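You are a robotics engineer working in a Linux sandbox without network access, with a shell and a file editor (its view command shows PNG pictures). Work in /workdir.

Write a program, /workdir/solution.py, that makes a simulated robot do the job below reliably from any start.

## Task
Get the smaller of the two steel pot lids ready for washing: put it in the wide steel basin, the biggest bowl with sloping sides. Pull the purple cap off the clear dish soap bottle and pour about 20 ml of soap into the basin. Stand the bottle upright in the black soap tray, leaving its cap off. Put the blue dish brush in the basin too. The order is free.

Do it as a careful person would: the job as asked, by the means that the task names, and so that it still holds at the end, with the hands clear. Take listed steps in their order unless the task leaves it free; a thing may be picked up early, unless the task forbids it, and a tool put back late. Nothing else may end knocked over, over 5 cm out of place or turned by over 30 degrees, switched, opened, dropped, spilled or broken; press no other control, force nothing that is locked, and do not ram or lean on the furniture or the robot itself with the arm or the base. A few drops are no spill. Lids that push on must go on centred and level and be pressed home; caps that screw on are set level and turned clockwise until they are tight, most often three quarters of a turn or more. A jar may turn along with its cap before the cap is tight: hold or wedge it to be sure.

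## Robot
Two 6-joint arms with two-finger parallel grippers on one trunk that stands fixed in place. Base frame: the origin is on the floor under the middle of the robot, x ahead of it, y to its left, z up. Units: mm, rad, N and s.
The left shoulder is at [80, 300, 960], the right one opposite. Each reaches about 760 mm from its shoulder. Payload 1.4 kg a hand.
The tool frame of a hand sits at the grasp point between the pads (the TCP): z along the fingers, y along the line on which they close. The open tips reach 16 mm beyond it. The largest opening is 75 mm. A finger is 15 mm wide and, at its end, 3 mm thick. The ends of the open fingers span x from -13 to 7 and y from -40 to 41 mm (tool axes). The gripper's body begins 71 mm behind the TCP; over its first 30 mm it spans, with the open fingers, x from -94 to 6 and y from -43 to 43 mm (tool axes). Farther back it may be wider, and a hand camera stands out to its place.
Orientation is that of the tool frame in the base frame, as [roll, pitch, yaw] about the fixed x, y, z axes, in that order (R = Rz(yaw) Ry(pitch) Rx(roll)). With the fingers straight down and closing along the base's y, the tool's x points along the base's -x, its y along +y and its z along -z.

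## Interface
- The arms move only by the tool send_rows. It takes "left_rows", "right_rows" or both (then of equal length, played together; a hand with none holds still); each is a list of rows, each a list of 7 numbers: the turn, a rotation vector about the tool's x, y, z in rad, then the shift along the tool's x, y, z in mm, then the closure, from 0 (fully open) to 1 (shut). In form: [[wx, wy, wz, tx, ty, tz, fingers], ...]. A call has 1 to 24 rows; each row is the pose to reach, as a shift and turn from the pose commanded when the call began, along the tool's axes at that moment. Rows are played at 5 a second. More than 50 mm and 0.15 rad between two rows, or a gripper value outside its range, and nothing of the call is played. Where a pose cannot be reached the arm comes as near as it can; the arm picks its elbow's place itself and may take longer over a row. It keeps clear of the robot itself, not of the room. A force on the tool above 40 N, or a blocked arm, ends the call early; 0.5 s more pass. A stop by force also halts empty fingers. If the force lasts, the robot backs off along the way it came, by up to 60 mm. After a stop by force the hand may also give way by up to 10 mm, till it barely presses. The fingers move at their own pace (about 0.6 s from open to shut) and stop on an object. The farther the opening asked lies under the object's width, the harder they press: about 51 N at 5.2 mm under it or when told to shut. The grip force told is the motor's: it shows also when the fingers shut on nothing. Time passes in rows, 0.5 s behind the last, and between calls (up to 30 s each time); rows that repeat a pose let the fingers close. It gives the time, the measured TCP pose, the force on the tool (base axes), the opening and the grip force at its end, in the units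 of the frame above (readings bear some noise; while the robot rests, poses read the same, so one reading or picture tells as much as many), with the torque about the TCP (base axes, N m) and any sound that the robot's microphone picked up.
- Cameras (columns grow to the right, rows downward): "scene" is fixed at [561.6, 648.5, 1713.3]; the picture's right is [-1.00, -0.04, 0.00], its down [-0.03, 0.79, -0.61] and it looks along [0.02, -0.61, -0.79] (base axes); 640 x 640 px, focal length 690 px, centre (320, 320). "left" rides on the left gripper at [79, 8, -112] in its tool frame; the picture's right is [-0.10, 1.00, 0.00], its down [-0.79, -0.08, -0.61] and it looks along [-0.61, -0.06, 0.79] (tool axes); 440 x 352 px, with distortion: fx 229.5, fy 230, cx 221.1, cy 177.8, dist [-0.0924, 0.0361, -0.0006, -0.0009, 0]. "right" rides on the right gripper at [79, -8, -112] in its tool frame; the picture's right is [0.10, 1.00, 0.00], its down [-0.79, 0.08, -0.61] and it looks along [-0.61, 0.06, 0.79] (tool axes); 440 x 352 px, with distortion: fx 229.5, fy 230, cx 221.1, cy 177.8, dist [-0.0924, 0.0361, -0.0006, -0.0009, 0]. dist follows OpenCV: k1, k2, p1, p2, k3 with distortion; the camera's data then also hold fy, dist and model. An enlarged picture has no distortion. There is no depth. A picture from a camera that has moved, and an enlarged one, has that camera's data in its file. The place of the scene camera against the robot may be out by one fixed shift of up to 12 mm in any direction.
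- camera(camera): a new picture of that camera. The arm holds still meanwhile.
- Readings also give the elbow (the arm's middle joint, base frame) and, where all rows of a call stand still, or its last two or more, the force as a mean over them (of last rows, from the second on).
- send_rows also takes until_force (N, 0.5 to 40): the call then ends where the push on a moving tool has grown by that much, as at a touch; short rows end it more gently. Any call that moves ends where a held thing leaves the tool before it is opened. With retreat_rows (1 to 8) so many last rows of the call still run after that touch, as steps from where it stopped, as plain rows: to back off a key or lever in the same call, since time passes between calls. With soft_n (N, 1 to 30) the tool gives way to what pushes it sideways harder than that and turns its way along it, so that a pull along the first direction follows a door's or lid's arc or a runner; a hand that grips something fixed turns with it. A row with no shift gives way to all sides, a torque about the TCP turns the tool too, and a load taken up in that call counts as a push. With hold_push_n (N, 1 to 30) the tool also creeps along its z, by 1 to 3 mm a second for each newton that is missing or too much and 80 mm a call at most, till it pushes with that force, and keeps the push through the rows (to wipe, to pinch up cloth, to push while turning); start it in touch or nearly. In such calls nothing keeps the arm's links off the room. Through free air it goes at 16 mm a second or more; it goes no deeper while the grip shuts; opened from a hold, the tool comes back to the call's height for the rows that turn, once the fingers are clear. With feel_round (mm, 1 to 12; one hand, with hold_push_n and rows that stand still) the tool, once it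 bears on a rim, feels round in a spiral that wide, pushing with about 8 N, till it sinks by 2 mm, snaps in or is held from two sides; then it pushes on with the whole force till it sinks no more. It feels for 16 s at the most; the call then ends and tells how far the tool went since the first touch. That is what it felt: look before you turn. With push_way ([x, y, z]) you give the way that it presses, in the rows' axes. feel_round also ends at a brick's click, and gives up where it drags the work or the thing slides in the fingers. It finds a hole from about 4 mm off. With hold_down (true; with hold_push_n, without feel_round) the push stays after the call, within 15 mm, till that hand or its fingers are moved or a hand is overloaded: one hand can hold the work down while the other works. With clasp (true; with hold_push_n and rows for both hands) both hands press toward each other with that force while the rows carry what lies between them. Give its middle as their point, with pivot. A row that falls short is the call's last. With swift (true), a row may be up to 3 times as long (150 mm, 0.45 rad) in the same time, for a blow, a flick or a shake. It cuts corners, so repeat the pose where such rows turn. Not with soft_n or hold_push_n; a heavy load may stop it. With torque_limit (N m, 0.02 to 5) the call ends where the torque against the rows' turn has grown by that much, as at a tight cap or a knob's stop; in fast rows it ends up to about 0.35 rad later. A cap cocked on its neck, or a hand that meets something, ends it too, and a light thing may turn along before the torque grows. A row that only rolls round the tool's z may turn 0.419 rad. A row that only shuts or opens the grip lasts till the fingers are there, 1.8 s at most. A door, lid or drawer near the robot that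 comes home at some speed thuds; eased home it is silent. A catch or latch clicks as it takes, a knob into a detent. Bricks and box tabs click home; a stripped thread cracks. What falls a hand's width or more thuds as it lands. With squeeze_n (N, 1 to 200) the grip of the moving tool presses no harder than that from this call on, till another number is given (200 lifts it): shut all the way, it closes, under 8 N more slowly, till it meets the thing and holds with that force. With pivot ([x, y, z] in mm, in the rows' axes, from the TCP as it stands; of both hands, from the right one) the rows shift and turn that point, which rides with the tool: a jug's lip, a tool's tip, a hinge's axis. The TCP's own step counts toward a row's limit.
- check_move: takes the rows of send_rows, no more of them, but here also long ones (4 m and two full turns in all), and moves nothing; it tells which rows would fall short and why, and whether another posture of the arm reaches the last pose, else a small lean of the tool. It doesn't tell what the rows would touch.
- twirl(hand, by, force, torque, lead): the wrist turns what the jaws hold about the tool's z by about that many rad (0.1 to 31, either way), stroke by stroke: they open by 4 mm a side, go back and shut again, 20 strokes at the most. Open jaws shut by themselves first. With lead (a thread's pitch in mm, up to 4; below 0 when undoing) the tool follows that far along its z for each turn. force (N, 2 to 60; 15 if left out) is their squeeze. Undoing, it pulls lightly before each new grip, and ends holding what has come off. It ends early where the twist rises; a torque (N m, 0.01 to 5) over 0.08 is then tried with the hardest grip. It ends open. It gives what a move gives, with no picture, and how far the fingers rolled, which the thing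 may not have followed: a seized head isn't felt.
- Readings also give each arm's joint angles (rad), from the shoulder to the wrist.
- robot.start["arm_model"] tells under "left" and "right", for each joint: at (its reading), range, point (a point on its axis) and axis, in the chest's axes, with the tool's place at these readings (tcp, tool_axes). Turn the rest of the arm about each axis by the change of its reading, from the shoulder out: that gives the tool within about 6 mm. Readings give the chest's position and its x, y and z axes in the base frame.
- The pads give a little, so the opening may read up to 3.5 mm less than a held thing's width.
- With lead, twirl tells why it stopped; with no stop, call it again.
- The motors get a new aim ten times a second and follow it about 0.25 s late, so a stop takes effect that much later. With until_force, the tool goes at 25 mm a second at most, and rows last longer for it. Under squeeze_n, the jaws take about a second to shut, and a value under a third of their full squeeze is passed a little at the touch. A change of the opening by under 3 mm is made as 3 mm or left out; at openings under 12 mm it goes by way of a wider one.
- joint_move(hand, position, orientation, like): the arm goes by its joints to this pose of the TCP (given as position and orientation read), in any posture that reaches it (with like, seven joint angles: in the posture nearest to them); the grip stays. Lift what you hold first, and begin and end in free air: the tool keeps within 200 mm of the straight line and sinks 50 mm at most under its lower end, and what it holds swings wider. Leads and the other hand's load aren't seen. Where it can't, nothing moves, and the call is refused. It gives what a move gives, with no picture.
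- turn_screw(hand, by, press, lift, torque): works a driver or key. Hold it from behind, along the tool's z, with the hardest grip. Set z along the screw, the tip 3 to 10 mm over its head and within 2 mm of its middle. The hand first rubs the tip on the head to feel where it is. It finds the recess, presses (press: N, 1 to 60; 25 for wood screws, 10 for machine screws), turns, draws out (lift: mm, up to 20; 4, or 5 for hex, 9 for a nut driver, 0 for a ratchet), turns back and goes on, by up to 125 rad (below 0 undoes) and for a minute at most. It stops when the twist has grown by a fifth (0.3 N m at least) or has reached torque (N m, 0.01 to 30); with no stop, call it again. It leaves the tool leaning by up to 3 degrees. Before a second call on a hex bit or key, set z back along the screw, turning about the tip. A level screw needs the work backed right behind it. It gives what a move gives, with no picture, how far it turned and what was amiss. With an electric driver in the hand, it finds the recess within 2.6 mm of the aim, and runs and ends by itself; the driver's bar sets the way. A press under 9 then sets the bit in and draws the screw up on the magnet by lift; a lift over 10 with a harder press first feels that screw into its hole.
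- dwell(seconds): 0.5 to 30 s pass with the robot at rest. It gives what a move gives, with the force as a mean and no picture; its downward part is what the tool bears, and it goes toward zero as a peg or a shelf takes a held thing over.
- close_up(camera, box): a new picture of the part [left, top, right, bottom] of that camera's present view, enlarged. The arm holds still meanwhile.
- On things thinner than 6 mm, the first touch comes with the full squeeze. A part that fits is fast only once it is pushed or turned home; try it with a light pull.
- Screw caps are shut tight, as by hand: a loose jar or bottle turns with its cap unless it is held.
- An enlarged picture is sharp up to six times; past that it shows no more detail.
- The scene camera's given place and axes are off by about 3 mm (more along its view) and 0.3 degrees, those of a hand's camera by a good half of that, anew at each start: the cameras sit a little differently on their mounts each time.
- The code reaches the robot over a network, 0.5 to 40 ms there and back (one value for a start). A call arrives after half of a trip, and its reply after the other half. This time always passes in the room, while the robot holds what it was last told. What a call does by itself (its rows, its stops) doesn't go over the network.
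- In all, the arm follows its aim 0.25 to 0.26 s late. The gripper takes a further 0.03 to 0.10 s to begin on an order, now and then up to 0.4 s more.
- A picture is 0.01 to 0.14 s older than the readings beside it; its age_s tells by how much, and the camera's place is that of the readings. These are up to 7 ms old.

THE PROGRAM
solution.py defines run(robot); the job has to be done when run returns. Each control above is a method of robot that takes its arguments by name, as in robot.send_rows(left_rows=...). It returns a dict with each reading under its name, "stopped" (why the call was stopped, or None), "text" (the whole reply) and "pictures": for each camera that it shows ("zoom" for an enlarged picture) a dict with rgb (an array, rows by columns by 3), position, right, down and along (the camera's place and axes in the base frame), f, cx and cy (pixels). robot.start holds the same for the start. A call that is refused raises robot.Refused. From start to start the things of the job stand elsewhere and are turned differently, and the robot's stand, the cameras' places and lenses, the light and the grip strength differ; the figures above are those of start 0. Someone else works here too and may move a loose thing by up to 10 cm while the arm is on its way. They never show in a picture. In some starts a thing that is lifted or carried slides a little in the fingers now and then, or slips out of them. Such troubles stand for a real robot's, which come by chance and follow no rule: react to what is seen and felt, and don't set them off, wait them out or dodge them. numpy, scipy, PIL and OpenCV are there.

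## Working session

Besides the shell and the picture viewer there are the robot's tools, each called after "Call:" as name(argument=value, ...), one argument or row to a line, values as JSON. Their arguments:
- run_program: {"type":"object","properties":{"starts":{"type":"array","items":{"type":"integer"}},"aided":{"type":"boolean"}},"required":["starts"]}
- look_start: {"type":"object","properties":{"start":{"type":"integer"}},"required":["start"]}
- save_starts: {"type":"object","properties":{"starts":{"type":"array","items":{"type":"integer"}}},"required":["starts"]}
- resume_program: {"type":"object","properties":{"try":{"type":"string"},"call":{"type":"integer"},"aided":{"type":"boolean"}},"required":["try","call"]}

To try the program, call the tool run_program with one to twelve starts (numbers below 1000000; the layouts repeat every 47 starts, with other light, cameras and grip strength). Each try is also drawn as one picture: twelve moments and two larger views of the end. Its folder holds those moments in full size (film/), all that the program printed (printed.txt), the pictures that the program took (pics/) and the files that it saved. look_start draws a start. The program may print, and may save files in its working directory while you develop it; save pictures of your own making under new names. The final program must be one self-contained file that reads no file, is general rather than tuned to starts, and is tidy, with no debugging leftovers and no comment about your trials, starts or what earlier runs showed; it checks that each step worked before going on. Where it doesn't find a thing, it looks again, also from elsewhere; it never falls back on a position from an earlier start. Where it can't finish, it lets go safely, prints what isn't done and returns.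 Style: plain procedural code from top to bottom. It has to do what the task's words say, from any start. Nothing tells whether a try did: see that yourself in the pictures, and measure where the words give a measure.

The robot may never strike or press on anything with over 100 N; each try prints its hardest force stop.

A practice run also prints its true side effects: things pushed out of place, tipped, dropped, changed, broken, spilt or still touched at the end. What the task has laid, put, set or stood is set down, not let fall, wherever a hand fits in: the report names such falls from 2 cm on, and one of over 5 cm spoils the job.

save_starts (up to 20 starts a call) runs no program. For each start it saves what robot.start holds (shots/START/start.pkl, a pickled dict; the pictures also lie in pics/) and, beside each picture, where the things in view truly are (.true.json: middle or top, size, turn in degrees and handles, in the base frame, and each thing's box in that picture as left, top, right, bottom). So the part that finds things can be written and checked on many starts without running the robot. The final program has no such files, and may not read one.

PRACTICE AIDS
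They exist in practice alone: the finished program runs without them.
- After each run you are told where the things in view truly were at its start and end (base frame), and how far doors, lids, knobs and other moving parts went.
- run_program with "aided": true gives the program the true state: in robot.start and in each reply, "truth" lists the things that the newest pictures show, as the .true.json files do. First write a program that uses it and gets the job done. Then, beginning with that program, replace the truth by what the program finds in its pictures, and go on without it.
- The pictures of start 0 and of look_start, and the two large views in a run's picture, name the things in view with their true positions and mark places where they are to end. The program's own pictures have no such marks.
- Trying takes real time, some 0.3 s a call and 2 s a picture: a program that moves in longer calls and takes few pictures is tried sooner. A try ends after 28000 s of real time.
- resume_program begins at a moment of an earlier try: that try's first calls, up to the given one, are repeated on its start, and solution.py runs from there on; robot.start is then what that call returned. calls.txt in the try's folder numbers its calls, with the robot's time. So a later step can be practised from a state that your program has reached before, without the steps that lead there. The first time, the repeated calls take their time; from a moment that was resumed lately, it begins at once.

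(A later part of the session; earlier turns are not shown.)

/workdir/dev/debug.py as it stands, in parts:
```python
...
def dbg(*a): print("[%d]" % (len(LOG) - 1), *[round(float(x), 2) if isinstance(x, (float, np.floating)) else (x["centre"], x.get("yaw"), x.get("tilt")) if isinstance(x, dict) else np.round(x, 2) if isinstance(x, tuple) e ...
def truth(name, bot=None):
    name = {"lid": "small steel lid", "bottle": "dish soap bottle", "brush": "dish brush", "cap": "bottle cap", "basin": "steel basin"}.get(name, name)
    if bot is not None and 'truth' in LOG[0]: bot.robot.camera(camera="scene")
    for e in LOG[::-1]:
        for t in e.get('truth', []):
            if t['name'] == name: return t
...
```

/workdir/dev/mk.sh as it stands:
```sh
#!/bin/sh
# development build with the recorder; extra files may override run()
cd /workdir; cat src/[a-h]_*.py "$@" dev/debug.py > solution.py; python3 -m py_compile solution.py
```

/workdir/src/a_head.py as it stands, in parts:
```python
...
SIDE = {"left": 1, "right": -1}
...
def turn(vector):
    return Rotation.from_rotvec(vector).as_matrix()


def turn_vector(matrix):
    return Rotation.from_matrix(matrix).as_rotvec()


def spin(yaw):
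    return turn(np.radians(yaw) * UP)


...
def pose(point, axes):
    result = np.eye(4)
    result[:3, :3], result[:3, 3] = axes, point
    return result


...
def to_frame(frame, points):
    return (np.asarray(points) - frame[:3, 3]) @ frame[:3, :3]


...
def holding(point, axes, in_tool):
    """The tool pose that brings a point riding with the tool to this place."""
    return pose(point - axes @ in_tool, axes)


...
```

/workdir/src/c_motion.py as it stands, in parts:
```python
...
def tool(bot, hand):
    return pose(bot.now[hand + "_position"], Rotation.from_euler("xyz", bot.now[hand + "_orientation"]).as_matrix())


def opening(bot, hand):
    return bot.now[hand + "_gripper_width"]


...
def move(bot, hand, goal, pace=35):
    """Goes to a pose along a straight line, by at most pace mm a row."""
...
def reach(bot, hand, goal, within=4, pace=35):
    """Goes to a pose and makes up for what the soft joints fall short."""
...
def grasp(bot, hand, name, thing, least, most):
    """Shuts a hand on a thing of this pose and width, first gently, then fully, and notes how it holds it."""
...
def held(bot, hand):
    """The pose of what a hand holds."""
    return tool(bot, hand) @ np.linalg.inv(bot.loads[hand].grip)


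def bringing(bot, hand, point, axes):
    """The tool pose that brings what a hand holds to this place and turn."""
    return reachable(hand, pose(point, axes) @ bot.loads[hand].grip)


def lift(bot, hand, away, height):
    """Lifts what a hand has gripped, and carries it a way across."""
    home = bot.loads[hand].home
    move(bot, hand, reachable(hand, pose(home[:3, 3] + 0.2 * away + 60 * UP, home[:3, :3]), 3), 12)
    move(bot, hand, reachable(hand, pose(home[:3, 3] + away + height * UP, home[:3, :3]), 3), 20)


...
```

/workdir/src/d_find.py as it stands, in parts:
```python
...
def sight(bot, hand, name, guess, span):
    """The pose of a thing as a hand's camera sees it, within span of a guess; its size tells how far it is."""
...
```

```bash
cd /workdir; cat src/a_head.py src/b_vision.py
```

```text
"""Soap into the steel basin, the open bottle into the tray, the small lid and the brush into the basin."""
from types import SimpleNamespace

import cv2
import numpy as np
from scipy.spatial.transform import Rotation

# Sizes in mm. Heights are in the base frame.
COUNTER = 860
RIM_HEIGHT, RIM_RADIUS, FLOOR_HEIGHT = COUNTER + 91, 128, COUNTER + 5
KNOB_HEIGHT, LID_RADIUS = COUNTER + 48, 83
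CAP_HEIGHT = COUNTER + 155
HEAD_HEIGHT = COUNTER + 25
TRAY_HEIGHT, PAD_HEIGHT = COUNTER + 34, COUNTER + 16
WORK_AREA = np.array([[470.0, -520.0], [900.0, 640.0]])
UP = np.array([0.0, 0.0, 1.0])
SIDE = {"left": 1, "right": -1}


class Trouble(Exception):
    """A step cannot go on."""


# ---------------------------------------------------------------- geometry

def turn(vector):
    return Rotation.from_rotvec(vector).as_matrix()


def turn_vector(matrix):
    return Rotation.from_matrix(matrix).as_rotvec()


def spin(yaw):
    return turn(np.radians(yaw) * UP)


def nod(pitch):
    return turn([0, np.radians(pitch), 0])


def heading(vector):
    return np.degrees(np.arctan2(vector[1], vector[0]))


def wrap(angle, period=360):
    return (angle + period / 2) % period - period / 2


def unit(vector):
    return vector / np.linalg.norm(vector)


def gap(a, b):
    """Distance in plan view."""
    return np.linalg.norm((np.asarray(a) - b)[..., :2], axis=-1)


def pose(point, axes):
    result = np.eye(4)
    result[:3, :3], result[:3, 3] = axes, point
    return result


def aim(yaw, tilt, roll=0):
    """Tool axes with the fingers heading to yaw, tilted up from straight down, and rolled (degrees)."""
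    return spin(yaw) @ nod(-tilt) @ np.diag([-1.0, 1.0, -1.0]) @ spin(roll)


def to_base(frame, points):
    return np.asarray(points) @ frame[:3, :3].T + frame[:3, 3]


def to_frame(frame, points):
    return (np.asarray(points) - frame[:3, 3]) @ frame[:3, :3]


def raised(frame, by):
    return pose(frame[:3, 3] + by * UP, frame[:3, :3])


def backed(frame, by):
    return pose(frame[:3, 3] - by * frame[:3, 2], frame[:3, :3])


def holding(point, axes, in_tool):
    """The tool pose that brings a point riding with the tool to this place."""
    return pose(point - axes @ in_tool, axes)


def bearing(hand, point):
    return heading(point - np.array([60, 300 * SIDE[hand], 0]))


def slack(hand, frame):
    """How far a tool pose lies inside the arm's reach (mm) and the wrist's ranges (degrees)."""
    wrist = to_base(frame, [-44, 0, -166.5]) - [60, 300 * SIDE[hand], 960]
    into_plane = spin(-heading(wrist))
    wrist, axes = into_plane @ wrist, into_plane @ frame[:3, :3]
    fingers = axes[:, 2]
    tilt = np.arctan2(fingers[0], -fingers[2])
    out, up = wrist[0] - 20 - 74 * np.sin(tilt), wrist[2] + 74 * np.cos(tilt)
    stretch = np.hypot(out, up)
    forearm = np.arctan2(up, out) - np.arccos(min(1, (stretch ** 2 + 252.3 ** 2 - 264 ** 2) / (2 * stretch * 252.3)))
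    unrolled = np.array([-np.cos(tilt), 0, -np.sin(tilt)])
    roll = np.arctan2(np.cross(unrolled, axes[:, 0]) @ fingers, unrolled @ axes[:, 0])
    angles = np.degrees([1.329 + forearm - tilt, np.arcsin(fingers[1]), roll])
    return min(516 - stretch, *(np.array([88, 88, 118]) - np.abs(angles)))


def tilt_of(frame):
    return np.degrees(np.arccos(-frame[2, 2]))


def reachable(hand, frame, spare=12):
    """A tool pose, with the fingers tilted up by as much as the arm needs to get there."""
    across = unit(np.cross(frame[:3, 2] + [0.05, 0, 0], UP))
    for more in range(max(91 - int(tilt_of(frame)), 1)):
        tilted = pose(frame[:3, 3], turn(np.radians(more) * across) @ frame[:3, :3])
        if slack(hand, tilted) > spare:
            break
    if slack(hand, tilted) < -5:
        raise Trouble(f"a place is beyond the {hand} arm's reach")
    return tilted
# ---------------------------------------------------------------- shapes: lists of convex parts

def ring(rx, ry, z, power=2.0):
    a = np.linspace(0, 2 * np.pi, 32, endpoint=False)
    x, y = (np.sign(w) * np.abs(w) ** (2 / power) for w in (np.cos(a), np.sin(a)))
    return np.c_[rx * x, ry * y, np.full(32, z)]


def loft(rings):
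    return [np.vstack(pair) for pair in zip(rings, rings[1:])]


def lathe(profile):
    return loft([ring(r, r, z) for r, z in profile])


def turned(shape, axes):
    return [part @ axes.T for part in shape]


# The knob's outline takes in its mirror image in the lid.
KNOB = lathe([(9, -34), (14, -31), (11.5, -25), (16, -22.5), (16.3, -19.5), (10, -13), (10, -7), (13, -4.5), (20, -2),
              (20, 3), (16.3, 5.5), (8, 6.5)])
CAP = lathe([(13.5, -12), (13.5, 11), (12.5, 12)])
COLLAR = lathe([(12.8, -17), (12.8, -15)])
# The brush lies along +x from the middle of its head: x, half width, half thickness, z.
BRUSH_SPINE = np.array([[2, 11.5, 4, 1], [25, 9.5, 5.5, 5], [50, 8.5, 6, 7], [75, 9.5, 6.5, 5.5], [100, 11, 7, 2],
                        [135, 12.5, 8, -5], [165, 13, 8, -11], [205, 12.5, 7, -16], [218, 10, 5.5, -17], [225, 3, 2, -17]])
HANDLE = loft([ring(w, t, 0)[:, [2, 0, 1]] + [x, 0, z] for x, w, t, z in BRUSH_SPINE])
BRUSH = lathe([(20, -4), (21.5, -1.5), (21.5, 0), (18, 4), (10.5, 6)]) + HANDLE
GRIP_ON_NECK, GRIP_ON_HANDLE = np.array([48, 0, 7]), np.array([160, 0, -10])
TRAY_RIM = np.array([[-157, -65], [-147, -8], [-135, 32], [-110, 66], [-60, 91], [0, 100], [60, 87], [100, 64], [141, 26],
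                     [159, -63], [142, -75], [70, -95], [0, -101], [-70, -96], [-140, -79]], float)
TRAY = [np.c_[TRAY_RIM, np.zeros(len(TRAY_RIM))]]
PAD = loft([ring(37.5, 45, z, 20) for z in (-10, 0)])


# ---------------------------------------------------------------- pictures

def project(pic, points):
    d = np.asarray(points, float) - pic["position"]
    depth = np.maximum(d @ pic["along"], 1e-3)
    x, y = np.clip(d @ pic["right"] / depth, -3, 3), np.clip(d @ pic["down"] / depth, -3, 3)
    if "dist" in pic:
        k1, k2, p1, p2, k3 = pic["dist"]
        r = x * x + y * y
        s = 1 + r * (k1 + r * (k2 + r * k3))
        x, y = x * s + 2 * p1 * x * y + p2 * (r + 2 * x * x), y * s + p1 * (r + 2 * y * y) + 2 * p2 * x * y
    return np.stack([pic["cx"] + pic["f"] * x, pic["cy"] + pic.get("fy", pic["f"]) * y], -1)


def at_height(pic, point, z):
    """Where the line of sight through a point meets a level plane."""
    ray = point - pic["position"]
    return pic["position"] + ray * (z - pic["position"][2]) / ray[..., 2:]


def blur(image, sigma):
    return cv2.GaussianBlur(image, (0, 0), sigma)


def sample(pic, points, step):
    """The log colours that a picture shows at a grid of points, step mm apart; NaN outside of it."""
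    pixels = project(pic, points).astype(np.float32)
    per_step = step * pic["f"] / np.linalg.norm(points.mean((0, 1)) - pic["position"])
    image = blur(pic["rgb"].astype(np.float32), max(0.5, 0.45 * per_step))
    return np.log(8 + cv2.remap(image, pixels[..., 0], pixels[..., 1], cv2.INTER_LINEAR, borderValue=(np.nan,) * 3))


def level_grid(corners, z, step):
    x, y = np.meshgrid(*(np.arange(lo, hi, step) for lo, hi in np.transpose(corners)))
    return np.dstack([x, y, np.full(x.shape, z)])


def ramp(value, low, high):
    return np.clip((value - low) / (high - low), 0, 1)


def purple(colour):
    r, g, b = np.moveaxis(colour, -1, 0)
    return ramp(np.minimum((r + b) / 2, np.minimum(r, b) + 0.08) - g, 0.02, 0.3)


def blue(colour, least=0.12):
    r, g, b = np.moveaxis(colour, -1, 0)
    return ramp(np.minimum(b - g, 0.6 * (b - r) - np.maximum(r - g, 0)), least, 0.12 + 1.6 * least)


def bluish(colour):
    """Blue, taking in the pale sheen that it has from close by."""
    return blue(colour, 0.01)


def dark(colour):
    """Darker than most of the view."""
    shade = colour.mean(-1)
    return 1 - ramp(shade - np.nanmedian(shade), -0.9, -0.3)


def black(colour):
    """Dark and without the warm tone of the counter."""
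    return 1 - ramp(colour.mean(-1) + 3 * (colour[..., 0] - colour[..., 2]), 3.5, 4.6)


def light(colour):
    return ramp(colour.mean(-1), 2.6, 4.2)


def match(pic, shape, tint, guess, span, step, depths=(1.0,), band=6):
    """Lays a shape's outline over the tinted patch that fits it best within span of the guess.

    depths are the distances to try, as multiples of the guess's. Returns the shape's place and the fit, -1 to 1.
    """
    eye = pic["position"]
    distance, along = np.linalg.norm(guess - eye), unit(guess - eye)
    right = unit(np.cross(along, UP + 1e-3))
    down = np.cross(along, right)

    def flat(points):
        return (points - eye) @ np.c_[right, down] * (distance / step / np.maximum((points - eye) @ along, 20))[:, None]

    nearest = flat(np.vstack(shape) + eye + min(depths) * (guess - eye)).clip(-300, 300)
    low, high = np.floor(nearest.min(0) - 2 * band).astype(int), np.ceil(nearest.max(0) + 2 * band).astype(int)
    play = int(span / step) + 2
    u, v = np.meshgrid(*(np.arange(a - play, b + play) * step for a, b in zip(low, high)))
    image = tint(sample(pic, guess + u[..., None] * right + v[..., None] * down, step))
    seen = np.isfinite(image).astype(np.float32)
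    image = np.nan_to_num(image).astype(np.float32)
    image = seen * (blur(image, 1) / (blur(seen, 1) + 1e-6) - blur(image, band) / (blur(seen, band) + 1e-6))
    fits, spots = [], []
    for depth in depths:
        mask = np.zeros(4 * (high - low)[::-1], np.uint8)
        for part in shape:
            corners = 4 * (flat(part + eye + depth * (guess - eye)) - low) + 1.5
            cv2.fillConvexPoly(mask, cv2.convexHull(np.round(16 * corners).astype(np.int32)), 255, cv2.LINE_8, 4)
        mask = cv2.resize(mask.astype(np.float32) / 255, None, fx=0.25, fy=0.25, interpolation=cv2.INTER_AREA)
        model = blur(mask, 1) - blur(mask, band)
        weight = blur(np.abs(model), band / 2)
        weight /= weight.max()
        common = cv2.matchTemplate(image, model * weight, cv2.TM_CCORR)
        power = cv2.matchTemplate(image ** 2 + 5e-4, weight, cv2.TM_CCORR)
        fit = common / np.sqrt(power * (model ** 2 * weight).sum())
        row, col = np.add(np.unravel_index(fit[1:-1, 1:-1].argmax(), np.subtract(fit.shape, 2)), 1)
        fits.append(fit[row, col])
        spots.append([col + summit(fit[row, col - 1:col + 2]), row + summit(fit[row - 1:row + 2, col])])
    best = int(np.argmax(fits))
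    index = best + (summit(fits[best - 1:best + 2]) if 0 < best < len(fits) - 1 else 0)
    depth, col, row = (np.interp(index, range(len(fits)), series) for series in (depths, *np.transpose(spots)))
    return eye + depth * (guess - eye + step * ((col - play) * right + (row - play) * down)), float(fits[best])


def summit(three):
    """Offset of a parabola's top from the middle one of three values."""
    a, b, c = three
    return float(np.clip((c - a) / (2 * max(2 * b - a - c, 1e-9)), -0.5, 0.5))


def peaks(score, grid, count, apart):
    score, found = np.nan_to_num(score, nan=-9), []
    for _ in range(count):
        index = np.unravel_index(score.argmax(), score.shape)
        found.append((grid[index], float(score[index])))
        score[gap(grid, grid[index]) < apart] = -9
    return found


def roundness(pic, grid, radii):
    """For each point of a level grid, how well the edges at these radii run round it."""
    step = grid[0, 1, 0] - grid[0, 0, 0]
    edge = int(max(radii) / step) + 4
    wide = level_grid([grid[0, 0, :2] - edge * step, grid[-1, -1, :2] + (edge + 0.5) * step], grid[0, 0, 2], step)
    dy, dx = np.nan_to_num(np.gradient(blur(sample(pic, wide, step).mean(-1), 0.7)))
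    ways = [blur(w, 1.0) for w in (dx * dx - dy * dy, 2 * dx * dy, dx * dx + dy * dy)]
    u, v = np.meshgrid(*[np.arange(-edge, edge + 1) * step] * 2)
    band = sum(np.exp(-0.5 * ((np.hypot(u, v) - r) / step) ** 2) for r in radii)
    angle = 2 * np.arctan2(v, u)
    return sum(cv2.matchTemplate((way / (ways[2] + 1e-3)).astype(np.float32),
                                 (band * wave / band.sum()).astype(np.float32), cv2.TM_CCORR)
               for way, wave in zip(ways, (np.cos(angle), np.sin(angle))))


def blobs(pic, tint, z, size):
    """A level grid over the work area, and how much a tinted patch of this size stands out at each point."""
    grid = level_grid(WORK_AREA, z, 3)
    image = tint(sample(pic, grid, 3))
    image = np.nan_to_num(image, nan=np.nanmedian(image) if np.isfinite(image).any() else 0)
    return grid, blur(image, size / 12) - blur(image, size / 4)


def best_match(pic, shape, tint, guesses, yaws, span, step):
    """The best of several guesses and turns of a shape at a known height: place, yaw and fit."""
    tries = []
    for guess in guesses:
        for yaw in yaws:
            place, fit = match(pic, turned(shape, spin(yaw)), tint, guess, span, step)
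            tries.append(SimpleNamespace(at=at_height(pic, place, guess[2]), yaw=yaw, fit=fit))
    return max(tries, key=lambda found: found.fit)


def best_turn(pic, shape, tint, guesses, yaws, span, step):
    rough = best_match(pic, shape, tint, guesses, yaws, span, 2 * step)
    return best_match(pic, shape, tint, [rough.at], rough.yaw + (yaws[1] - yaws[0]) * np.linspace(-0.6, 0.6, 7), 15, step)


# ---------------------------------------------------------------- finding things from afar

def spot_basin(pic):
    grid = level_grid(WORK_AREA, RIM_HEIGHT, 2)
    at, fit = peaks(roundness(pic, grid, [RIM_RADIUS - 2, RIM_RADIUS]), grid, 1, 0)[0]
    return SimpleNamespace(at=at, yaw=0, fit=fit)


def spot_lid(pic):
    """A dark knob in the middle of rings of the small lid's size."""
    low = level_grid(WORK_AREA, COUNTER + 6, 2)
    rings = roundness(pic, low, [68, 75, 82])
    grid, score = blobs(pic, dark, KNOB_HEIGHT - 5, 50)
    tries = []
    for at, _ in peaks(rings, low, 3, 40) + peaks(score, grid, 12, 40):
        found = best_match(pic, KNOB, dark, [np.r_[at[:2], KNOB_HEIGHT]], [0], 16, 1.5)
        found.fit = np.sqrt(max(rings[gap(low, found.at) < 9].max(initial=0), 0) * max(found.fit, 0))
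        tries.append(found)
    return max(tries, key=lambda found: found.fit)


def spot_cap(pic, z=CAP_HEIGHT):
    grid, score = blobs(pic, purple, z, 30)
    return best_match(pic, CAP + COLLAR, purple, [at for at, _ in peaks(score, grid, 5, 30)], [0], 20, 1.2)


def spot_brush(pic):
    grid, score = blobs(pic, blue, HEAD_HEIGHT, 40)
    return best_turn(pic, BRUSH, blue, [peaks(score, grid, 1, 0)[0][0]], np.arange(-180, 180, 10), 230, 2)


def spot_tray(pic):
    """The tray, and as its place the middle of the floor that the scouring pad leaves bare."""
    grid, score = blobs(pic, black, PAD_HEIGHT, 200)
    pad = best_turn(pic, PAD, light, [at for at, _ in peaks(score, grid, 4, 120)], np.arange(-90, 90, 15), 120, 1.5)
    tray = best_turn(pic, TRAY, black, [np.r_[pad.at[:2], TRAY_HEIGHT]], np.arange(-180, 180, 10), 80, 1.1)
    floor, taken = (cv2.convexHull(part[:, :2].astype(np.float32))
                    for part in (tray.at + 0.71 * TRAY[0] @ spin(tray.yaw).T, pad.at + PAD[0] @ spin(pad.yaw).T))
    spots = level_grid([tray.at[:2] - 100, tray.at[:2] + 100], COUNTER + 3, 2).reshape(-1, 3)
    room = [min(cv2.pointPolygonTest(floor, at, True), -cv2.pointPolygonTest(taken, at, True)) for at in spots[:, :2].tolist()]
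    return SimpleNamespace(at=spots[np.argmax(room)], yaw=tray.yaw, fit=min(tray.fit, pad.fit))
```

```bash
cd /workdir; cat src/c_motion.py src/d_find.py
```

```text
# ---------------------------------------------------------------- the arms

EASE = 11  # raising the command by this much takes the push off a soft arm that has come to rest, and lifts nothing


def tool(bot, hand):
    return pose(bot.now[hand + "_position"], Rotation.from_euler("xyz", bot.now[hand + "_orientation"]).as_matrix())


def opening(bot, hand):
    return bot.now[hand + "_gripper_width"]


def check_loads(bot):
    for hand, load in bot.loads.items():
        if abs(opening(bot, hand) - load.width) > 6:
            raise Trouble(f"the {load.name} has slipped")


def play(bot, steps, **options):
    """Plays, for each hand named, turns and shifts given in the tool's axes."""
    rows = {hand + "_rows": [[*map(float, step), bot.closure[hand]] for step in steps[hand]] for hand in steps}
    bot.now = bot.robot.send_rows(**rows, **options)
    if bot.now["stopped"]:
        raise Trouble(bot.now["stopped"])
    check_loads(bot)


def move(bot, hand, goal, pace=35):
    """Goes to a pose along a straight line, by at most pace mm a row."""
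    for _ in range(6):
        way = np.linalg.inv(tool(bot, hand)) @ goal
        whole = np.r_[turn_vector(way[:3, :3]), way[:3, 3]]
        count = int(max(np.linalg.norm(whole[:3]) * 300, np.linalg.norm(whole[3:])) / pace) + 1
        play(bot, {hand: [whole * k / count for k in range(1, min(count, 24) + 1)]})
        if "out of reach" in bot.now["text"]: dbg("OUT OF REACH", hand, goal[:3, 3], slack(hand, goal), miss(bot, hand, goal))
        if count <= 24:
            return


def miss(bot, hand, goal):
    """How far the tool is from a pose, in mm; a degree counts as 2 mm."""
    way = np.linalg.inv(tool(bot, hand)) @ goal
    return max(np.linalg.norm(way[:3, 3]), 2 * np.degrees(np.linalg.norm(turn_vector(way[:3, :3]))))


def reach(bot, hand, goal, within=4, pace=35):
    """Goes to a pose and makes up for what the soft joints fall short."""
    for _ in range(4):
        move(bot, hand, goal, pace)
        if miss(bot, hand, goal) < within:
            return
    dbg("short", hand, miss(bot, hand, goal))
    if miss(bot, hand, goal) > within + 15:
        raise Trouble(f"the {hand} hand does not get to its place")


def shift(bot, hand, by, pace=35):
    move(bot, hand, pose(tool(bot, hand)[:3, 3] + by, tool(bot, hand)[:3, :3]), pace)


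def lower(bot, hand, lowest):
    """Lets a hand down step by step until it comes to rest; the tool is to be above the height lowest by then."""
    sunk = [0]
    while sum(sunk[-2:]) > 3.5 or (max(sunk) < 4 and len(sunk) < 6):
        before = tool(bot, hand)[2, 3]
        if before < lowest:
            raise Trouble(f"there is nothing under the {hand} hand")
        shift(bot, hand, -7 * UP, 3)
        sunk.append(before - tool(bot, hand)[2, 3])
    dbg("lower", tool(bot, hand)[2, 3] - lowest, np.array(sunk))


def park(bot, hand):
    """Draws a hand back from the counter, to where it hides nothing."""
    here = tool(bot, hand)
    if here[0, 3] > 420 and here[2, 3] < 980:
        move(bot, hand, reachable(hand, raised(backed(here, 20), 980 - here[2, 3])))
    move(bot, hand, pose([345, 320 * SIDE[hand], 970], aim(0, 40)))


def withdraw(bot, hand):
    """Lifts an open hand off what it has held, and parks it."""
    move(bot, hand, reachable(hand, raised(backed(tool(bot, hand), 10), 75), 3), 15)
    park(bot, hand)


# ---------------------------------------------------------------- holding things

def open_to(bot, hand, width):
    bot.loads.pop(hand, None)
    bot.closure[hand] = float(1 - width / 75)
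    play(bot, {hand: np.zeros((4, 6))}, squeeze_n=200)


def grasp(bot, hand, name, thing, least, most):
    """Shuts a hand on a thing of this pose and width, first gently, then fully, and notes how it holds it."""
    bot.closure[hand] = 1.0
    play(bot, {hand: np.zeros((7, 6))}, squeeze_n=30)
    play(bot, {hand: np.zeros((4, 6))}, squeeze_n=200)
    dbg("grasp", name, opening(bot, hand))
    if not least < opening(bot, hand) < most:
        raise Trouble(f"the {name} is not between the fingers")
    here = tool(bot, hand)
    bot.touched.add(name)
    bot.loads[hand] = SimpleNamespace(name=name, width=opening(bot, hand), home=here, grip=np.linalg.inv(thing) @ here)
    return bot.loads[hand]


def holds(bot, hand, name):
    return hand in bot.loads and bot.loads[hand].name == name


def held(bot, hand):
    """The pose of what a hand holds."""
    return tool(bot, hand) @ np.linalg.inv(bot.loads[hand].grip)


def bringing(bot, hand, point, axes):
    """The tool pose that brings what a hand holds to this place and turn."""
    return reachable(hand, pose(point, axes) @ bot.loads[hand].grip)


def lift(bot, hand, away, height):
    """Lifts what a hand has gripped, and carries it a way across."""
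    home = bot.loads[hand].home
    move(bot, hand, reachable(hand, pose(home[:3, 3] + 0.2 * away + 60 * UP, home[:3, :3]), 3), 12)
    move(bot, hand, reachable(hand, pose(home[:3, 3] + away + height * UP, home[:3, :3]), 3), 20)


def set_down(bot, hand, goal, above):
    """Lets what a hand holds down from so far above a tool pose until it is borne, and lets go."""
    reach(bot, hand, reachable(hand, raised(goal, above)), 5, 12)
    lower(bot, hand, goal[2, 3] - 40)
    shift(bot, hand, EASE * UP)
    dbg("down", bot.loads[hand].name, truth(bot.loads[hand].name, bot))
    open_to(bot, hand, min(opening(bot, hand) + 26, 75))
    withdraw(bot, hand)


def put_back(bot, hand):
    """Sets what a hand holds down at its home, however low it may hang in the fingers."""
    home = bot.loads[hand].home
    if gap(tool(bot, hand)[:3, 3], home[:3, 3]) > 40:
        move(bot, hand, reachable(hand, raised(home, 140)), 20)
    set_down(bot, hand, home, min(75, max(tool(bot, hand)[2, 3] - home[2, 3], 10)))


def recover(bot):
    """After a mishap: puts back what has slid in the fingers, and takes empty hands out of the way."""
    slid = [hand for hand, load in bot.loads.items() if abs(opening(bot, hand) - load.width) > 6]
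    for hand in slid:
        bot.loads[hand].width = opening(bot, hand)
        if opening(bot, hand) < 4:
            del bot.loads[hand]
    if "left" in bot.loads and holds(bot, "right", bot.loads["left"].name):
        del bot.loads["left"]
    for hand in SIDE:
        if hand not in bot.loads and tool(bot, hand)[0, 3] > 375:
            open_to(bot, hand, min(opening(bot, hand) + 30, 75))
            withdraw(bot, hand)
    for hand in set(slid) & set(bot.loads):
        put_back(bot, hand)


# ---------------------------------------------------------------- looking for things

# For each thing: how it is found from afar, the least fit that counts, and the hand that may go and look for it.
SPOTTERS = {"basin": (spot_basin, 0.42, "left"), "cap": (spot_cap, 0.55, "right"), "lid": (spot_lid, 0.4, "left"),
            "brush": (spot_brush, 0.6, "right"), "tray": (spot_tray, 0.4, "left")}
# For each thing seen from close by: its shape, tint and size, the yaws and pitches to try, and the distances to try.
NEAR_AND_FAR = np.linspace(-1, 1, 9)
LOOKS = {"cap": (CAP + COLLAR, purple, 20, [0], [0], NEAR_AND_FAR),
         "lid": (KNOB, dark, 25, [0], [0], NEAR_AND_FAR),
         "brush": (BRUSH, bluish, 35, range(-12, 13, 3), [0], NEAR_AND_FAR),
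         "handle": ([part - GRIP_ON_HANDLE for part in BRUSH], bluish, 45, range(-9, 10, 3), range(-8, 9, 4),
                    np.array([-0.12, 0, 0.12]))}


def picture(bot, camera):
    return bot.robot.camera(camera=camera)["pictures"][camera]


def close_up(bot, camera, point, radius):
    """An enlarged picture of what lies within radius of a point."""
    pic = dict(bot.robot.start["pictures"][camera])
    if camera != "scene":
        moved = tool(bot, camera) @ np.linalg.inv(bot.first[camera])
        pic.update({way: moved[:3, :3] @ pic[way] for way in ("right", "down", "along")}, position=to_base(moved, pic["position"]))
    size = np.array(pic["rgb"].shape[1::-1])
    half = size / 2 * np.clip(2 * radius * pic["f"] / max((point - pic["position"]) @ pic["along"], 1) / size.min(), 1 / 6, 1)
    middle = np.clip(project(pic, point), half, size - half)
    return bot.robot.close_up(camera=camera, box=[round(edge) for edge in (*(middle - half), *(middle + half))])["pictures"]["zoom"]


def find(bot, name):
    """Finds a thing with the scene camera, else with a hand's camera from above."""
    spot, least, hand = SPOTTERS[name]
    found = spot(picture(bot, "scene"))
    dbg("find", name, found.at, found.yaw, found.fit)
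    if found.fit < least:
        for side in (350, 150):
            move(bot, hand, pose([450, side * SIDE[hand], 1130], aim(0, 18)))
            found = max(found, spot(picture(bot, hand)), key=lambda one: one.fit)
            dbg("survey", name, found.at, found.yaw, found.fit)
        park(bot, hand)
    if found.fit < least:
        raise Trouble(f"the {name} is not to be seen")
    return found


def sight(bot, hand, name, guess, span):
    """The pose of a thing as a hand's camera sees it, within span of a guess; its size tells how far it is."""
    shape, tint, size, yaws, pitches, farther = LOOKS[name]
    at = guess[:3, 3]
    pic = close_up(bot, hand, at, size + span)
    depths = 1 + np.clip(1.2 * span / np.linalg.norm(at - pic["position"]), 0.08, 0.3) * farther
    turns = [spin(yaw) @ guess[:3, :3] @ nod(pitch) for yaw in yaws for pitch in pitches]
    rough, _, axes = max(((*match(pic, turned(shape, axes), tint, at, span, size / 20, depths, band=4), axes)
                          for axes in turns), key=lambda one: one[1])
    place, fit = match(pic, turned(shape, axes), tint, rough, 5, size / 45, 1 + 0.1 * farther, band=5)
    dbg("sight", name, place, place - at, np.degrees(turn_vector(guess[:3, :3].T @ axes))[1:], fit)
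    if fit < 0.42:
        raise Trouble(f"the {name} is not where it was")
    return pose(place, axes)


def home_in(bot, hand, name, thing, grip, backs):
    """Comes up to a thing by stages, and looks at each until it keeps its place. grip is the tool's pose in its frame."""
    for back in backs:
        for _ in range(4):
            reach(bot, hand, reachable(hand, backed(thing @ grip, back), 3), 3 + back / 15, 12 + back / 5)
            before, thing = thing, sight(bot, hand, name, thing, 18 + back / 2)
            if np.linalg.norm((thing - before)[:3, 3]) < 5 + back / 6:
                break
    return thing


def check_basin(bot, basin):
    """Makes sure, with a hand over it, that the basin still stands where it was found."""
    grid = level_grid([basin[:2] - 120, basin[:2] + 120], RIM_HEIGHT, 2)
    at, fit = peaks(roundness(picture(bot, "scene"), grid, [RIM_RADIUS - 2, RIM_RADIUS]), grid, 1, 0)[0]
    dbg("check basin", at - basin, fit)
    return at if fit > 0.3 else basin
```

```bash
cd /workdir; cat src/e_bottle.py
```

```text
# ---------------------------------------------------------------- the bottle

# The bottle's frame lies in the middle of its cap, with z up and x away from the hand that holds it.
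HAND_ON_BOTTLE = pose([-7, 0, -58], aim(0, 72))
HAND_ON_CAP = holding(np.zeros(3), aim(0, 48), np.array([2, 0, 4]))
MOUTH, BOTTLE_BASE = 9 * UP, COUNTER - CAP_HEIGHT
DOSE, ML_PER_MM = 20, 2.1


def bottle_turn(bot, cap):
    """The heading of the bottle's long side, from the outline of the soap in it."""
    foot = cap + BOTTLE_BASE * UP
    pic = close_up(bot, "right", foot + 20 * UP, 60)

    def fit(yaw, fill):
        soap = loft([ring(29, 19, 0, 2.7), ring(31.5, 21, 3, 2.7), ring(31.5, 21, fill, 2.7)])
        return match(pic, turned(soap, spin(yaw)), purple, foot, 25, 1, (0.94, 0.98, 1.02, 1.06), band=4)[1], yaw, fill

    _, yaw, fill = max(fit(yaw, fill) for yaw in range(-90, 90, 15) for fill in (14, 21, 30, 42))
    best = max(fit(yaw + more, fill * factor) for more in (-8, -4, 0, 4, 8) for factor in (0.85, 1, 1.15))
    dbg("turn", best, truth("bottle"))
    return best[1]


def take_bottle(bot):
    """Grips the bottle under its shoulder with the right hand, and lifts it clear of the basin."""
    basin, cap = find(bot, "basin").at, pose(find(bot, "cap").at, spin(5))
    open_to(bot, "right", 75)
    cap = home_in(bot, "right", "cap", cap, pose([-79, 0, -56], aim(0, 45)), (100,))[:3, 3]
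    yaw = wrap(bottle_turn(bot, cap) - 10, 90) + 10
    cap = home_in(bot, "right", "cap", pose(cap, spin(np.clip(yaw, -22, 40))), HAND_ON_BOTTLE, (85, 40))
    reach(bot, "right", reachable("right", cap @ HAND_ON_BOTTLE, 3), 3, 12)
    grasp(bot, "right", "bottle", cap, 37, 66)
    seen = best_match(picture(bot, "scene"), CAP + COLLAR, purple, [np.r_[cap[:2, 3], CAP_HEIGHT]], [0], 30, 1.2)
    bot.offset["right"] = (cap[:3, 3] - seen.at) * (seen.fit > 0.5)
    dbg("offset", bot.offset["right"], seen.fit)
    lift(bot, "right", 20 * unit((cap[:3, 3] - basin) * [1, 1, 0]) + [-50, 0, 0], 125)


def bottle_view(bot, bottle, depth, top, bottom, half_width):
    """The right hand's view of a bottle, laid onto an upright plane through it: heights and log colours."""
    y, z = np.meshgrid(np.arange(-half_width, half_width, 0.5), np.arange(top, bottom, -0.25))
    points = to_base(bottle, np.dstack([np.full(y.shape, depth), y, z]))
    return z[:, 0], sample(close_up(bot, "right", points.mean((0, 1)), 40), points, 0.25)


def flattest(strength, width):
    """The row of an image with the strongest level run of this many columns, and how strong that is."""
    runs = np.median(np.lib.stride_tricks.sliding_window_view(np.nan_to_num(strength), width, axis=1), -1).max(1)
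    return runs.argmax(), runs.max()


def collar_height(bot, bottle):
    """Where the dark collar of the bottle's neck is seen in the bottle's frame; NaN if it is not."""
    z, colour = bottle_view(bot, bottle, -13, 0, -36, 16)
    shade = cv2.blur(colour.mean(-1), (1, 4))
    row, strength = flattest(np.minimum(shade[:-24], shade[24:]) - shade[12:-12], 24)
    dbg("collar", z[row + 12], strength)
    return z[row + 12] if strength > 0.5 else np.nan


def cap_place(bot):
    """A pose for the cap near the counter's edge, where the left hand's way is clear of the basin and the lid."""
    basin, lid = find(bot, "basin").at, find(bot, "lid").at

    def room(at):
        across = spin(bearing("left", at))[:, 1]
        return min(abs((lid - at) @ across) - LID_RADIUS, abs((basin - at) @ across) - RIM_RADIUS - 20, 40)

    spot = max((np.array([basin[0] - 70, basin[1] + aside, COUNTER + 12]) for aside in range(150, 450, 10)), key=room)
    return pose(spot, spin(bearing("left", spot)))


def pull_cap(bot):
    """The left hand pulls the cap off the bottle, which the right hand holds in front of the trunk."""
    place = cap_place(bot)
    if not holds(bot, "right", "bottle"):
        take_bottle(bot)
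        move(bot, "right", bringing(bot, "right", [445, -55, 1130], spin(45)))
    reach(bot, "right", bringing(bot, "right", [441, -13, 1048], spin(80)), 6)
    open_to(bot, "left", 44)
    cap = home_in(bot, "left", "cap", pose(held(bot, "right")[:3, 3], spin(-80)), HAND_ON_CAP, (100, 40))
    reach(bot, "left", cap @ HAND_ON_CAP, 2.5, 12)
    load = grasp(bot, "left", "bottle", cap, 22, 30)
    apart = tool(bot, "left")[2, 3] - tool(bot, "right")[2, 3] + 45
    for _ in range(6):
        if tool(bot, "left")[2, 3] - tool(bot, "right")[2, 3] < apart:
            play(bot, {hand: [[0, 0, 0, *(SIDE[hand] * by * UP @ tool(bot, hand)[:3, :3])] for by in (5, 10, 15)] for hand in SIDE})
            dbg("pull", tool(bot, "left")[2, 3] - tool(bot, "right")[2, 3] - apart + 45, opening(bot, "left"), opening(bot, "right"))
    if tool(bot, "left")[2, 3] - tool(bot, "right")[2, 3] < apart:
        raise Trouble("the cap does not come off")
    load.name, load.home = "cap", reachable("left", place @ load.grip)
    move(bot, "left", backed(tool(bot, "left"), 60))
    park(bot, "left")
    if np.isnan(collar_height(bot, held(bot, "right"))):
        raise Trouble("the bottle's neck is not to be seen")


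def put_cap_down(bot):
    if "left" not in bot.loads:
        print("The cap has fallen from the hand.")
        return
    move(bot, "left", raised(backed(bot.loads["left"].home, 100), 80))
    set_down(bot, "left", bot.loads["left"].home, 35)


def soap_marks(bot):
    """The heights of the collar and of the soap's level in the frame of the upright bottle; NaN for what is not seen."""
    bottle, broadside = held(bot, "right"), bot.loads["right"].width > 52
    collar = collar_height(bot, bottle)
    z, colour = bottle_view(bot, bottle, 20 if broadside else 30, -122, -165, 26)
    tint = cv2.blur((colour[..., 0] + colour[..., 2]) / 2 - colour[..., 1], (1, 4))
    row, strength = flattest(tint[8:] - tint[:-8], 36)
    dbg("level", z[row + 4], strength)
    return np.array([collar, z[row + 4] if 0.08 < strength < 0.4 else np.nan])  # a stronger edge is print on the label


def pouring(bot, basin, roll, back):
    """The right hand's pose, level and rolled, that holds the bottle's mouth over the basin; back in the hand's heading."""
    yaw = bearing("right", basin) - 12
    in_tool = to_frame(bot.loads["right"].grip, MOUTH)
    for short in range(0, 100, 3):
        mouth = basin + bot.offset["right"] * [1, 1, 0] + spin(yaw) @ [0, -25, 75] - spin(yaw + 12) @ [short, 0, 0]
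        if slack("right", holding(mouth, aim(yaw, 90, -105), in_tool)) > 8:
            return holding(mouth + spin(yaw) @ back, aim(yaw, 90, -roll), in_tool)
    raise Trouble("the basin is beyond the right arm's reach")


def hold_upright(bot, basin):
    """Holds the bottle upright, high beside the basin."""
    yaw = bearing("right", basin) - 12
    place = pouring(bot, basin, 90, [-100, -10, 125])[:3, 3]
    reach(bot, "right", bringing(bot, "right", place, spin(yaw)), 4, 25)


def tip_bottle(bot, basin, roll):
    """Holds the bottle tipped over the basin for some seconds. Returns the basin's place."""
    for _ in range(3):
        move(bot, "right", pouring(bot, basin, 60, [-25, -15, 60]), 25)
        reach(bot, "right", pouring(bot, basin, 78, [0, 0, 22]), 5, 15)
        before, basin = basin, check_basin(bot, basin)
        if gap(before, basin) < 12:
            break
    play(bot, {"right": [[0, 0, -np.radians(roll - 78) * min(k / 5, 1), 0, 0, 0] for k in range(1, 9)]}, pivot=[-44, 0, 0])
    bot.now = bot.robot.dwell(seconds=6)
    dbg("tipped", roll, float(np.degrees(np.arccos(held(bot, "right")[2, 2]))), truth("bottle", bot))
    move(bot, "right", pouring(bot, basin, 60, [-25, -15, 60]))
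    return basin


def pour(bot):
    """Tips the bottle again and again, until the level in it has fallen by the dose.

    The thick soap runs slowly: a tip gives about half of what the last one gave, and 2.3 ml for each degree more.
    That sets the next tilt, and stands in for the measure where the level is hidden.
    """
    if not holds(bot, "right", "bottle"):
        raise Trouble("the bottle is not in the hand")
    basin, soap = find(bot, "basin").at, bot.soap
    move(bot, "right", raised(tool(bot, "right"), max(1085 - tool(bot, "right")[2, 3], 0)))
    while True:
        hold_upright(bot, basin)
        bot.now = bot.robot.dwell(seconds=12)
        marks = soap_marks(bot)
        if soap.marks is not None:
            slid, fallen = soap.marks - marks
            gave = ML_PER_MM * (fallen - np.fmax(slid, 0))
            soap.gave = soap.expected if np.isnan(gave) else max(gave, 0)
            soap.poured += soap.gave
            dbg("poured", soap.poured, "gave", gave, "expected", soap.expected)
        soap.marks, soap.expected = marks, 0
        if soap.poured > DOSE - 2.5:
            return
        if soap.roll > 110:
            raise Trouble(f"only {soap.poured:.0f} ml of soap come out")
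        more = np.clip((DOSE - soap.poured - soap.gave / 2) / 2.3, -3, 5.5)
        basin = tip_bottle(bot, basin, soap.roll + more)
        soap.roll += more
        soap.expected = min(soap.gave / 2 + 2.3 * more, 2 * (soap.roll - 96.5))


def stand_bottle(bot):
    """Stands the bottle on the tray's bare floor, beside the pad."""
    if not holds(bot, "right", "bottle"):
        raise Trouble("the bottle is not in the hand")
    move(bot, "right", bringing(bot, "right", [370, -150, 1120], spin(20)))
    tray = find(bot, "tray")
    for _ in range(3):
        goal = bringing(bot, "right", tray.at + bot.offset["right"] - BOTTLE_BASE * UP, spin(tray.yaw + 35))
        reach(bot, "right", raised(goal, 90), 8, 25)
        before, tray = tray, max(spot_tray(picture(bot, "scene")), SimpleNamespace(at=tray.at, yaw=tray.yaw, fit=0.4), key=lambda one: one.fit)
        dbg("tray again", tray.at - before.at, tray.yaw - before.yaw, tray.fit)
        if gap(before.at, tray.at) < 15:
            break
    reach(bot, "right", raised(goal, 50), 4, 20)
    reach(bot, "right", raised(goal, 22), 4, 12)
    lower(bot, "right", goal[2, 3] - 25)
    shift(bot, "right", EASE * UP)
    bottle = held(bot, "right")
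    dbg("down", "bottle", truth("bottle", bot))
    open_to(bot, "right", 75)
    move(bot, "right", backed(tool(bot, "right"), 60), 15)
    stands = np.isfinite(collar_height(bot, bottle))
    park(bot, "right")
    if not stands:
        raise Trouble("the bottle does not stand")
```

```bash
cd /workdir; cat src/f_lid.py src/g_brush.py src/h_run.py
```

```text
# ---------------------------------------------------------------- the lid

KNOB_IN_HAND = np.array([-4, 0, 4])
TIPS_ON_DOME = holding(np.array([-62, 0, -38]), aim(0, 45), np.array([7, 0, 16]))
FLATTEST = 60  # with the fingers any flatter on the knob, the hand's camera would touch the counter


def lid_in_basin(basin):
    """The knob's pose in the basin: a little short of the middle, so that the hand's camera stays outside the rim."""
    ahead = spin(bearing("left", basin))
    return pose(np.r_[basin[:2], FLOOR_HEIGHT + 62] - ahead @ [10, 0, 0], ahead @ nod(7))


def drag_lid(bot, knob):
    """Draws the lid nearer with the fingertips on the foot of its dome."""
    knob = home_in(bot, "left", "lid", knob, raised(TIPS_ON_DOME, 30), (100, 45, 5))
    touch = reachable("left", knob @ TIPS_ON_DOME, 5)
    dbg("drag tilt", tilt_of(touch))
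    if tilt_of(touch) > FLATTEST - 3:
        raise Trouble("the lid is beyond the left arm's reach")
    open_to(bot, "left", 0)
    reach(bot, "left", reachable("left", raised(touch, 18), 2), 4, 12)
    lower(bot, "left", touch[2, 3] - 30)
    dbg("touch", tilt_of(tool(bot, "left")), tool(bot, "left")[:3, 3] - touch[:3, 3], truth("lid", bot))
    shift(bot, "left", -100 * knob[:3, 0], 4.5)
    dbg("drag", tilt_of(tool(bot, "left")), tool(bot, "left")[:3, 3] - touch[:3, 3], truth("lid", bot))
    shift(bot, "left", 60 * UP, 15)
    park(bot, "left")


def take_lid(bot, basin):
    """Grips the lid by its knob with the left hand, and lifts it."""
    for _ in range(4):
        open_to(bot, "left", 75)
        seen = find(bot, "lid").at
        knob = pose(seen, spin(bearing("left", seen)))
        if slack("left", knob @ holding(np.zeros(3), aim(0, FLATTEST - 4), KNOB_IN_HAND)) > 12:
            break
        drag_lid(bot, knob)
    else:
        raise Trouble("the lid does not come nearer")
    tilt = min(max(tilt_of(reachable("left", knob @ holding(np.zeros(3), aim(0, 45), KNOB_IN_HAND))) + 3,
                   tilt_of(reachable("left", lid_in_basin(basin) @ pose(np.zeros(3), aim(0, 47)))) + 6), FLATTEST)
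    grip = holding(np.zeros(3), aim(0, tilt), KNOB_IN_HAND)
    knob = home_in(bot, "left", "lid", knob, grip, (120, 70))
    if gap(knob[:3, 3], seen) > 40:
        raise Trouble("the lid has been moved")
    knob = home_in(bot, "left", "lid", knob, grip, (30, 0))
    grasp(bot, "left", "lid", knob, 33, 43)
    bot.offset["left"] = np.clip(knob[:3, 3] - seen, -12, 12)
    lift(bot, "left", -30 * knob[:3, 0], 125)


def lay_in_basin(bot, basin, laid, above):
    """Sets down what the left hand holds at the pose that laid gives for the basin's place."""
    load = bot.loads["left"]
    for _ in range(3):
        thing = laid(basin)
        level = spin(heading(thing[:3, 0]))
        reach(bot, "left", bringing(bot, "left", thing[:3, 3] + bot.offset["left"] + [-10, 0, 110], level), 7, 25)
        before, basin = basin, check_basin(bot, basin)
        if gap(before, basin) < 8:
            break
    load.home = pose(thing[:3, 3] + bot.offset["left"], thing[:3, :3]) @ load.grip
    set_down(bot, "left", load.home, above)


def lid_is_in(bot, basin):
    """Whether the scene camera shows the lid's knob in the middle of the basin."""
    knob = np.r_[basin[:2], FLOOR_HEIGHT + 52]
    fit = match(close_up(bot, "scene", knob, 150), KNOB, dark, knob, 30, 1.2, band=4)[1]
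    dbg("lid in", fit, truth("lid"))
    return fit > 0.45


def lid_to_basin(bot):
    basin = find(bot, "basin").at
    if not holds(bot, "left", "lid"):
        if "lid" in bot.touched and lid_is_in(bot, basin):
            return
        take_lid(bot, basin)
    lay_in_basin(bot, basin, lid_in_basin, 18)
    if not lid_is_in(bot, find(bot, "basin").at):
        raise Trouble("the lid is not to be seen in the basin")


# ---------------------------------------------------------------- the brush

BRUSH_IN_HAND = np.array([-4, 0, 1])
BRUSH_PITCH = 21


def brush_in_basin(basin):
    """The head lies on the far side of the lid, and the handle passes the knob and rests on the near rim."""
    yaw = bearing("left", basin)
    return pose(np.r_[basin[:2], FLOOR_HEIGHT + 38] + spin(yaw) @ [48, 28, 0], spin(yaw + 180) @ nod(-BRUSH_PITCH))


def take_brush(bot, seen):
    """Grips the brush by its neck with the right hand, and lifts it."""
    brush = pose(seen.at, spin(seen.yaw))
    yaw = 180 * (abs(wrap(seen.yaw)) > 90)
    tilt = tilt_of(reachable("right", brush @ pose(GRIP_ON_NECK, aim(yaw, 43)))) + 2
    open_to(bot, "right", 62)
    brush = home_in(bot, "right", "brush", brush, holding(GRIP_ON_NECK, aim(yaw, tilt), BRUSH_IN_HAND), (130, 75, 35, 0))
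    grasp(bot, "right", "brush", brush, 10, 28)
    lift(bot, "right", np.array([-45, 0, 0]), 145)


def pass_brush(bot, basin):
    """The left hand takes the brush over by its handle, so that the head points away from it."""
    over_rim = to_base(raised(brush_in_basin(basin), 28), GRIP_ON_HANDLE)
    tilt = tilt_of(reachable("left", pose(over_rim, aim(bearing("left", basin), 35)))) + BRUSH_PITCH
    grip = holding(np.zeros(3), aim(180, min(tilt, 64)), BRUSH_IN_HAND)
    for place, yaw in (([470, -140, 1015], 45), ([430, -105, 995], 85), ([430, -105, 945], 90)):
        move(bot, "right", bringing(bot, "right", place, spin(yaw)), 25)
    open_to(bot, "left", 65)
    handle = home_in(bot, "left", "handle", held(bot, "right") @ pose(GRIP_ON_HANDLE, np.eye(3)), grip, (110, 70, 30))
    reach(bot, "left", handle @ grip, 3, 12)
    load = grasp(bot, "left", "brush", handle @ pose(-GRIP_ON_HANDLE, np.eye(3)), 17, 32)
    load.home = brush_in_basin(basin) @ load.grip
    open_to(bot, "right", 70)
    withdraw(bot, "right")
    shift(bot, "left", 65 * UP, 20)


def brush_to_basin(bot):
    basin = find(bot, "basin").at
    if not bot.loads:
        seen = find(bot, "brush")
        if gap(seen.at, basin) < RIM_RADIUS:
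            return
        take_brush(bot, seen)
    if "right" in bot.loads:
        pass_brush(bot, basin)
    lay_in_basin(bot, basin, brush_in_basin, 28)
    if gap(find(bot, "brush").at, basin) > RIM_RADIUS:
        raise Trouble("the brush is not to be seen in the basin")


# ---------------------------------------------------------------- the job

def attempt(bot, step):
    """Runs a step, and after a mishap takes it up again. Returns whether it worked."""
    for tries in range(5):
        try:
            if tries:
                recover(bot)
            step(bot)
            return True
        except (Trouble, bot.robot.Refused) as trouble:
            print(f"{step.__name__}: {trouble}")
            dbg("TROUBLE", step.__name__, trouble)
    return False


def let_go(bot):
    recover(bot)
    for hand in list(bot.loads):
        put_back(bot, hand)
    for hand in SIDE:
        park(bot, hand)


def run(robot):
    bot = SimpleNamespace(robot=robot, now=robot.start, closure={hand: 0.0 for hand in SIDE}, loads={}, touched=set(),
                          offset={hand: np.zeros(3) for hand in SIDE},
                          soap=SimpleNamespace(marks=None, roll=93, gave=0, expected=0, poured=0))
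    bot.first = {hand: tool(bot, hand) for hand in SIDE}
    attempt(bot, let_go)
    uncapped = attempt(bot, pull_cap) and attempt(bot, put_cap_down)
    poured = uncapped and attempt(bot, pour)
    stood = uncapped and attempt(bot, stand_bottle)
    attempt(bot, let_go)
    lid = attempt(bot, lid_to_basin)
    attempt(bot, let_go)
    brush = stood and attempt(bot, brush_to_basin)  # the bottle stood in the way to the brush
    attempt(bot, let_go)
    for done, task in ((uncapped, "take the cap off"), (poured, "pour the soap"), (stood, "stand the bottle in the tray"),
                       (lid, "put the lid in the basin"), (brush, "put the brush in the basin")):
        if not done:
            print("Not done:", task)
```

```bash
cd /workdir; cat > dev/x.py <<'EOF'


def run(robot):
    bot = SimpleNamespace(robot=robot, now=robot.start, closure={hand: 0.0 for hand in SIDE}, loads={}, touched=set(),
                          offset={hand: np.zeros(3) for hand in SIDE})
    bot.first = {hand: tool(bot, hand) for hand in SIDE}
    knob = pose([648., 380.8, 915.8], spin(7.5))
    here = tool(bot, "left")
    reach(bot, "left", holding(knob[:3, 3], here[:3, :3], np.array([-4, 0, 0])), 2, 12)
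    grasp(bot, "left", "lid", knob, 33, 43)
    def look():
        k = sight(bot, "left", "lid", held(bot, "left"), 15)
        dbg("in hand", to_frame(tool(bot, "left"), k[:3, 3]), opening(bot, "left"), tool(bot, "left")[:3, 3], truth("lid"))
    look()
    lift(bot, "left", -30 * knob[:3, 0], 125)
    look()
    goal = bringing(bot, "left", [670, 170, 1045], spin(-13))
    for k in range(8, 0, -1):
        here = tool(bot, "left")
        move(bot, "left", pose(here[:3, 3] + (goal - here)[:3, 3] / k, turn(turn_vector(goal[:3, :3] @ here[:3, :3].T) / k) @ here[:3, :3]), 25)
        look()
EOF
dev/mk.sh dev/x.py; cat runs/032_start59/printed.txt | tail -20; tail -5 runs/032_start59/calls.txt | cut -c1-300
```

```text
  [13] STOP stopped in row 2 (left hand): the held thing left the tool; the commanded pose is now the measured one
FAILED ['move', 'play'] Trouble('stopped in row 2 (left hand): the held thing left the tool; the commanded pose is now the measured one') raise Trouble(bot.now["stopped"])
290 388.5 s send_rows
291 388.5 s close_up
292 389.7 s send_rows
293 389.7 s close_up
294 391.5 s send_rows
```

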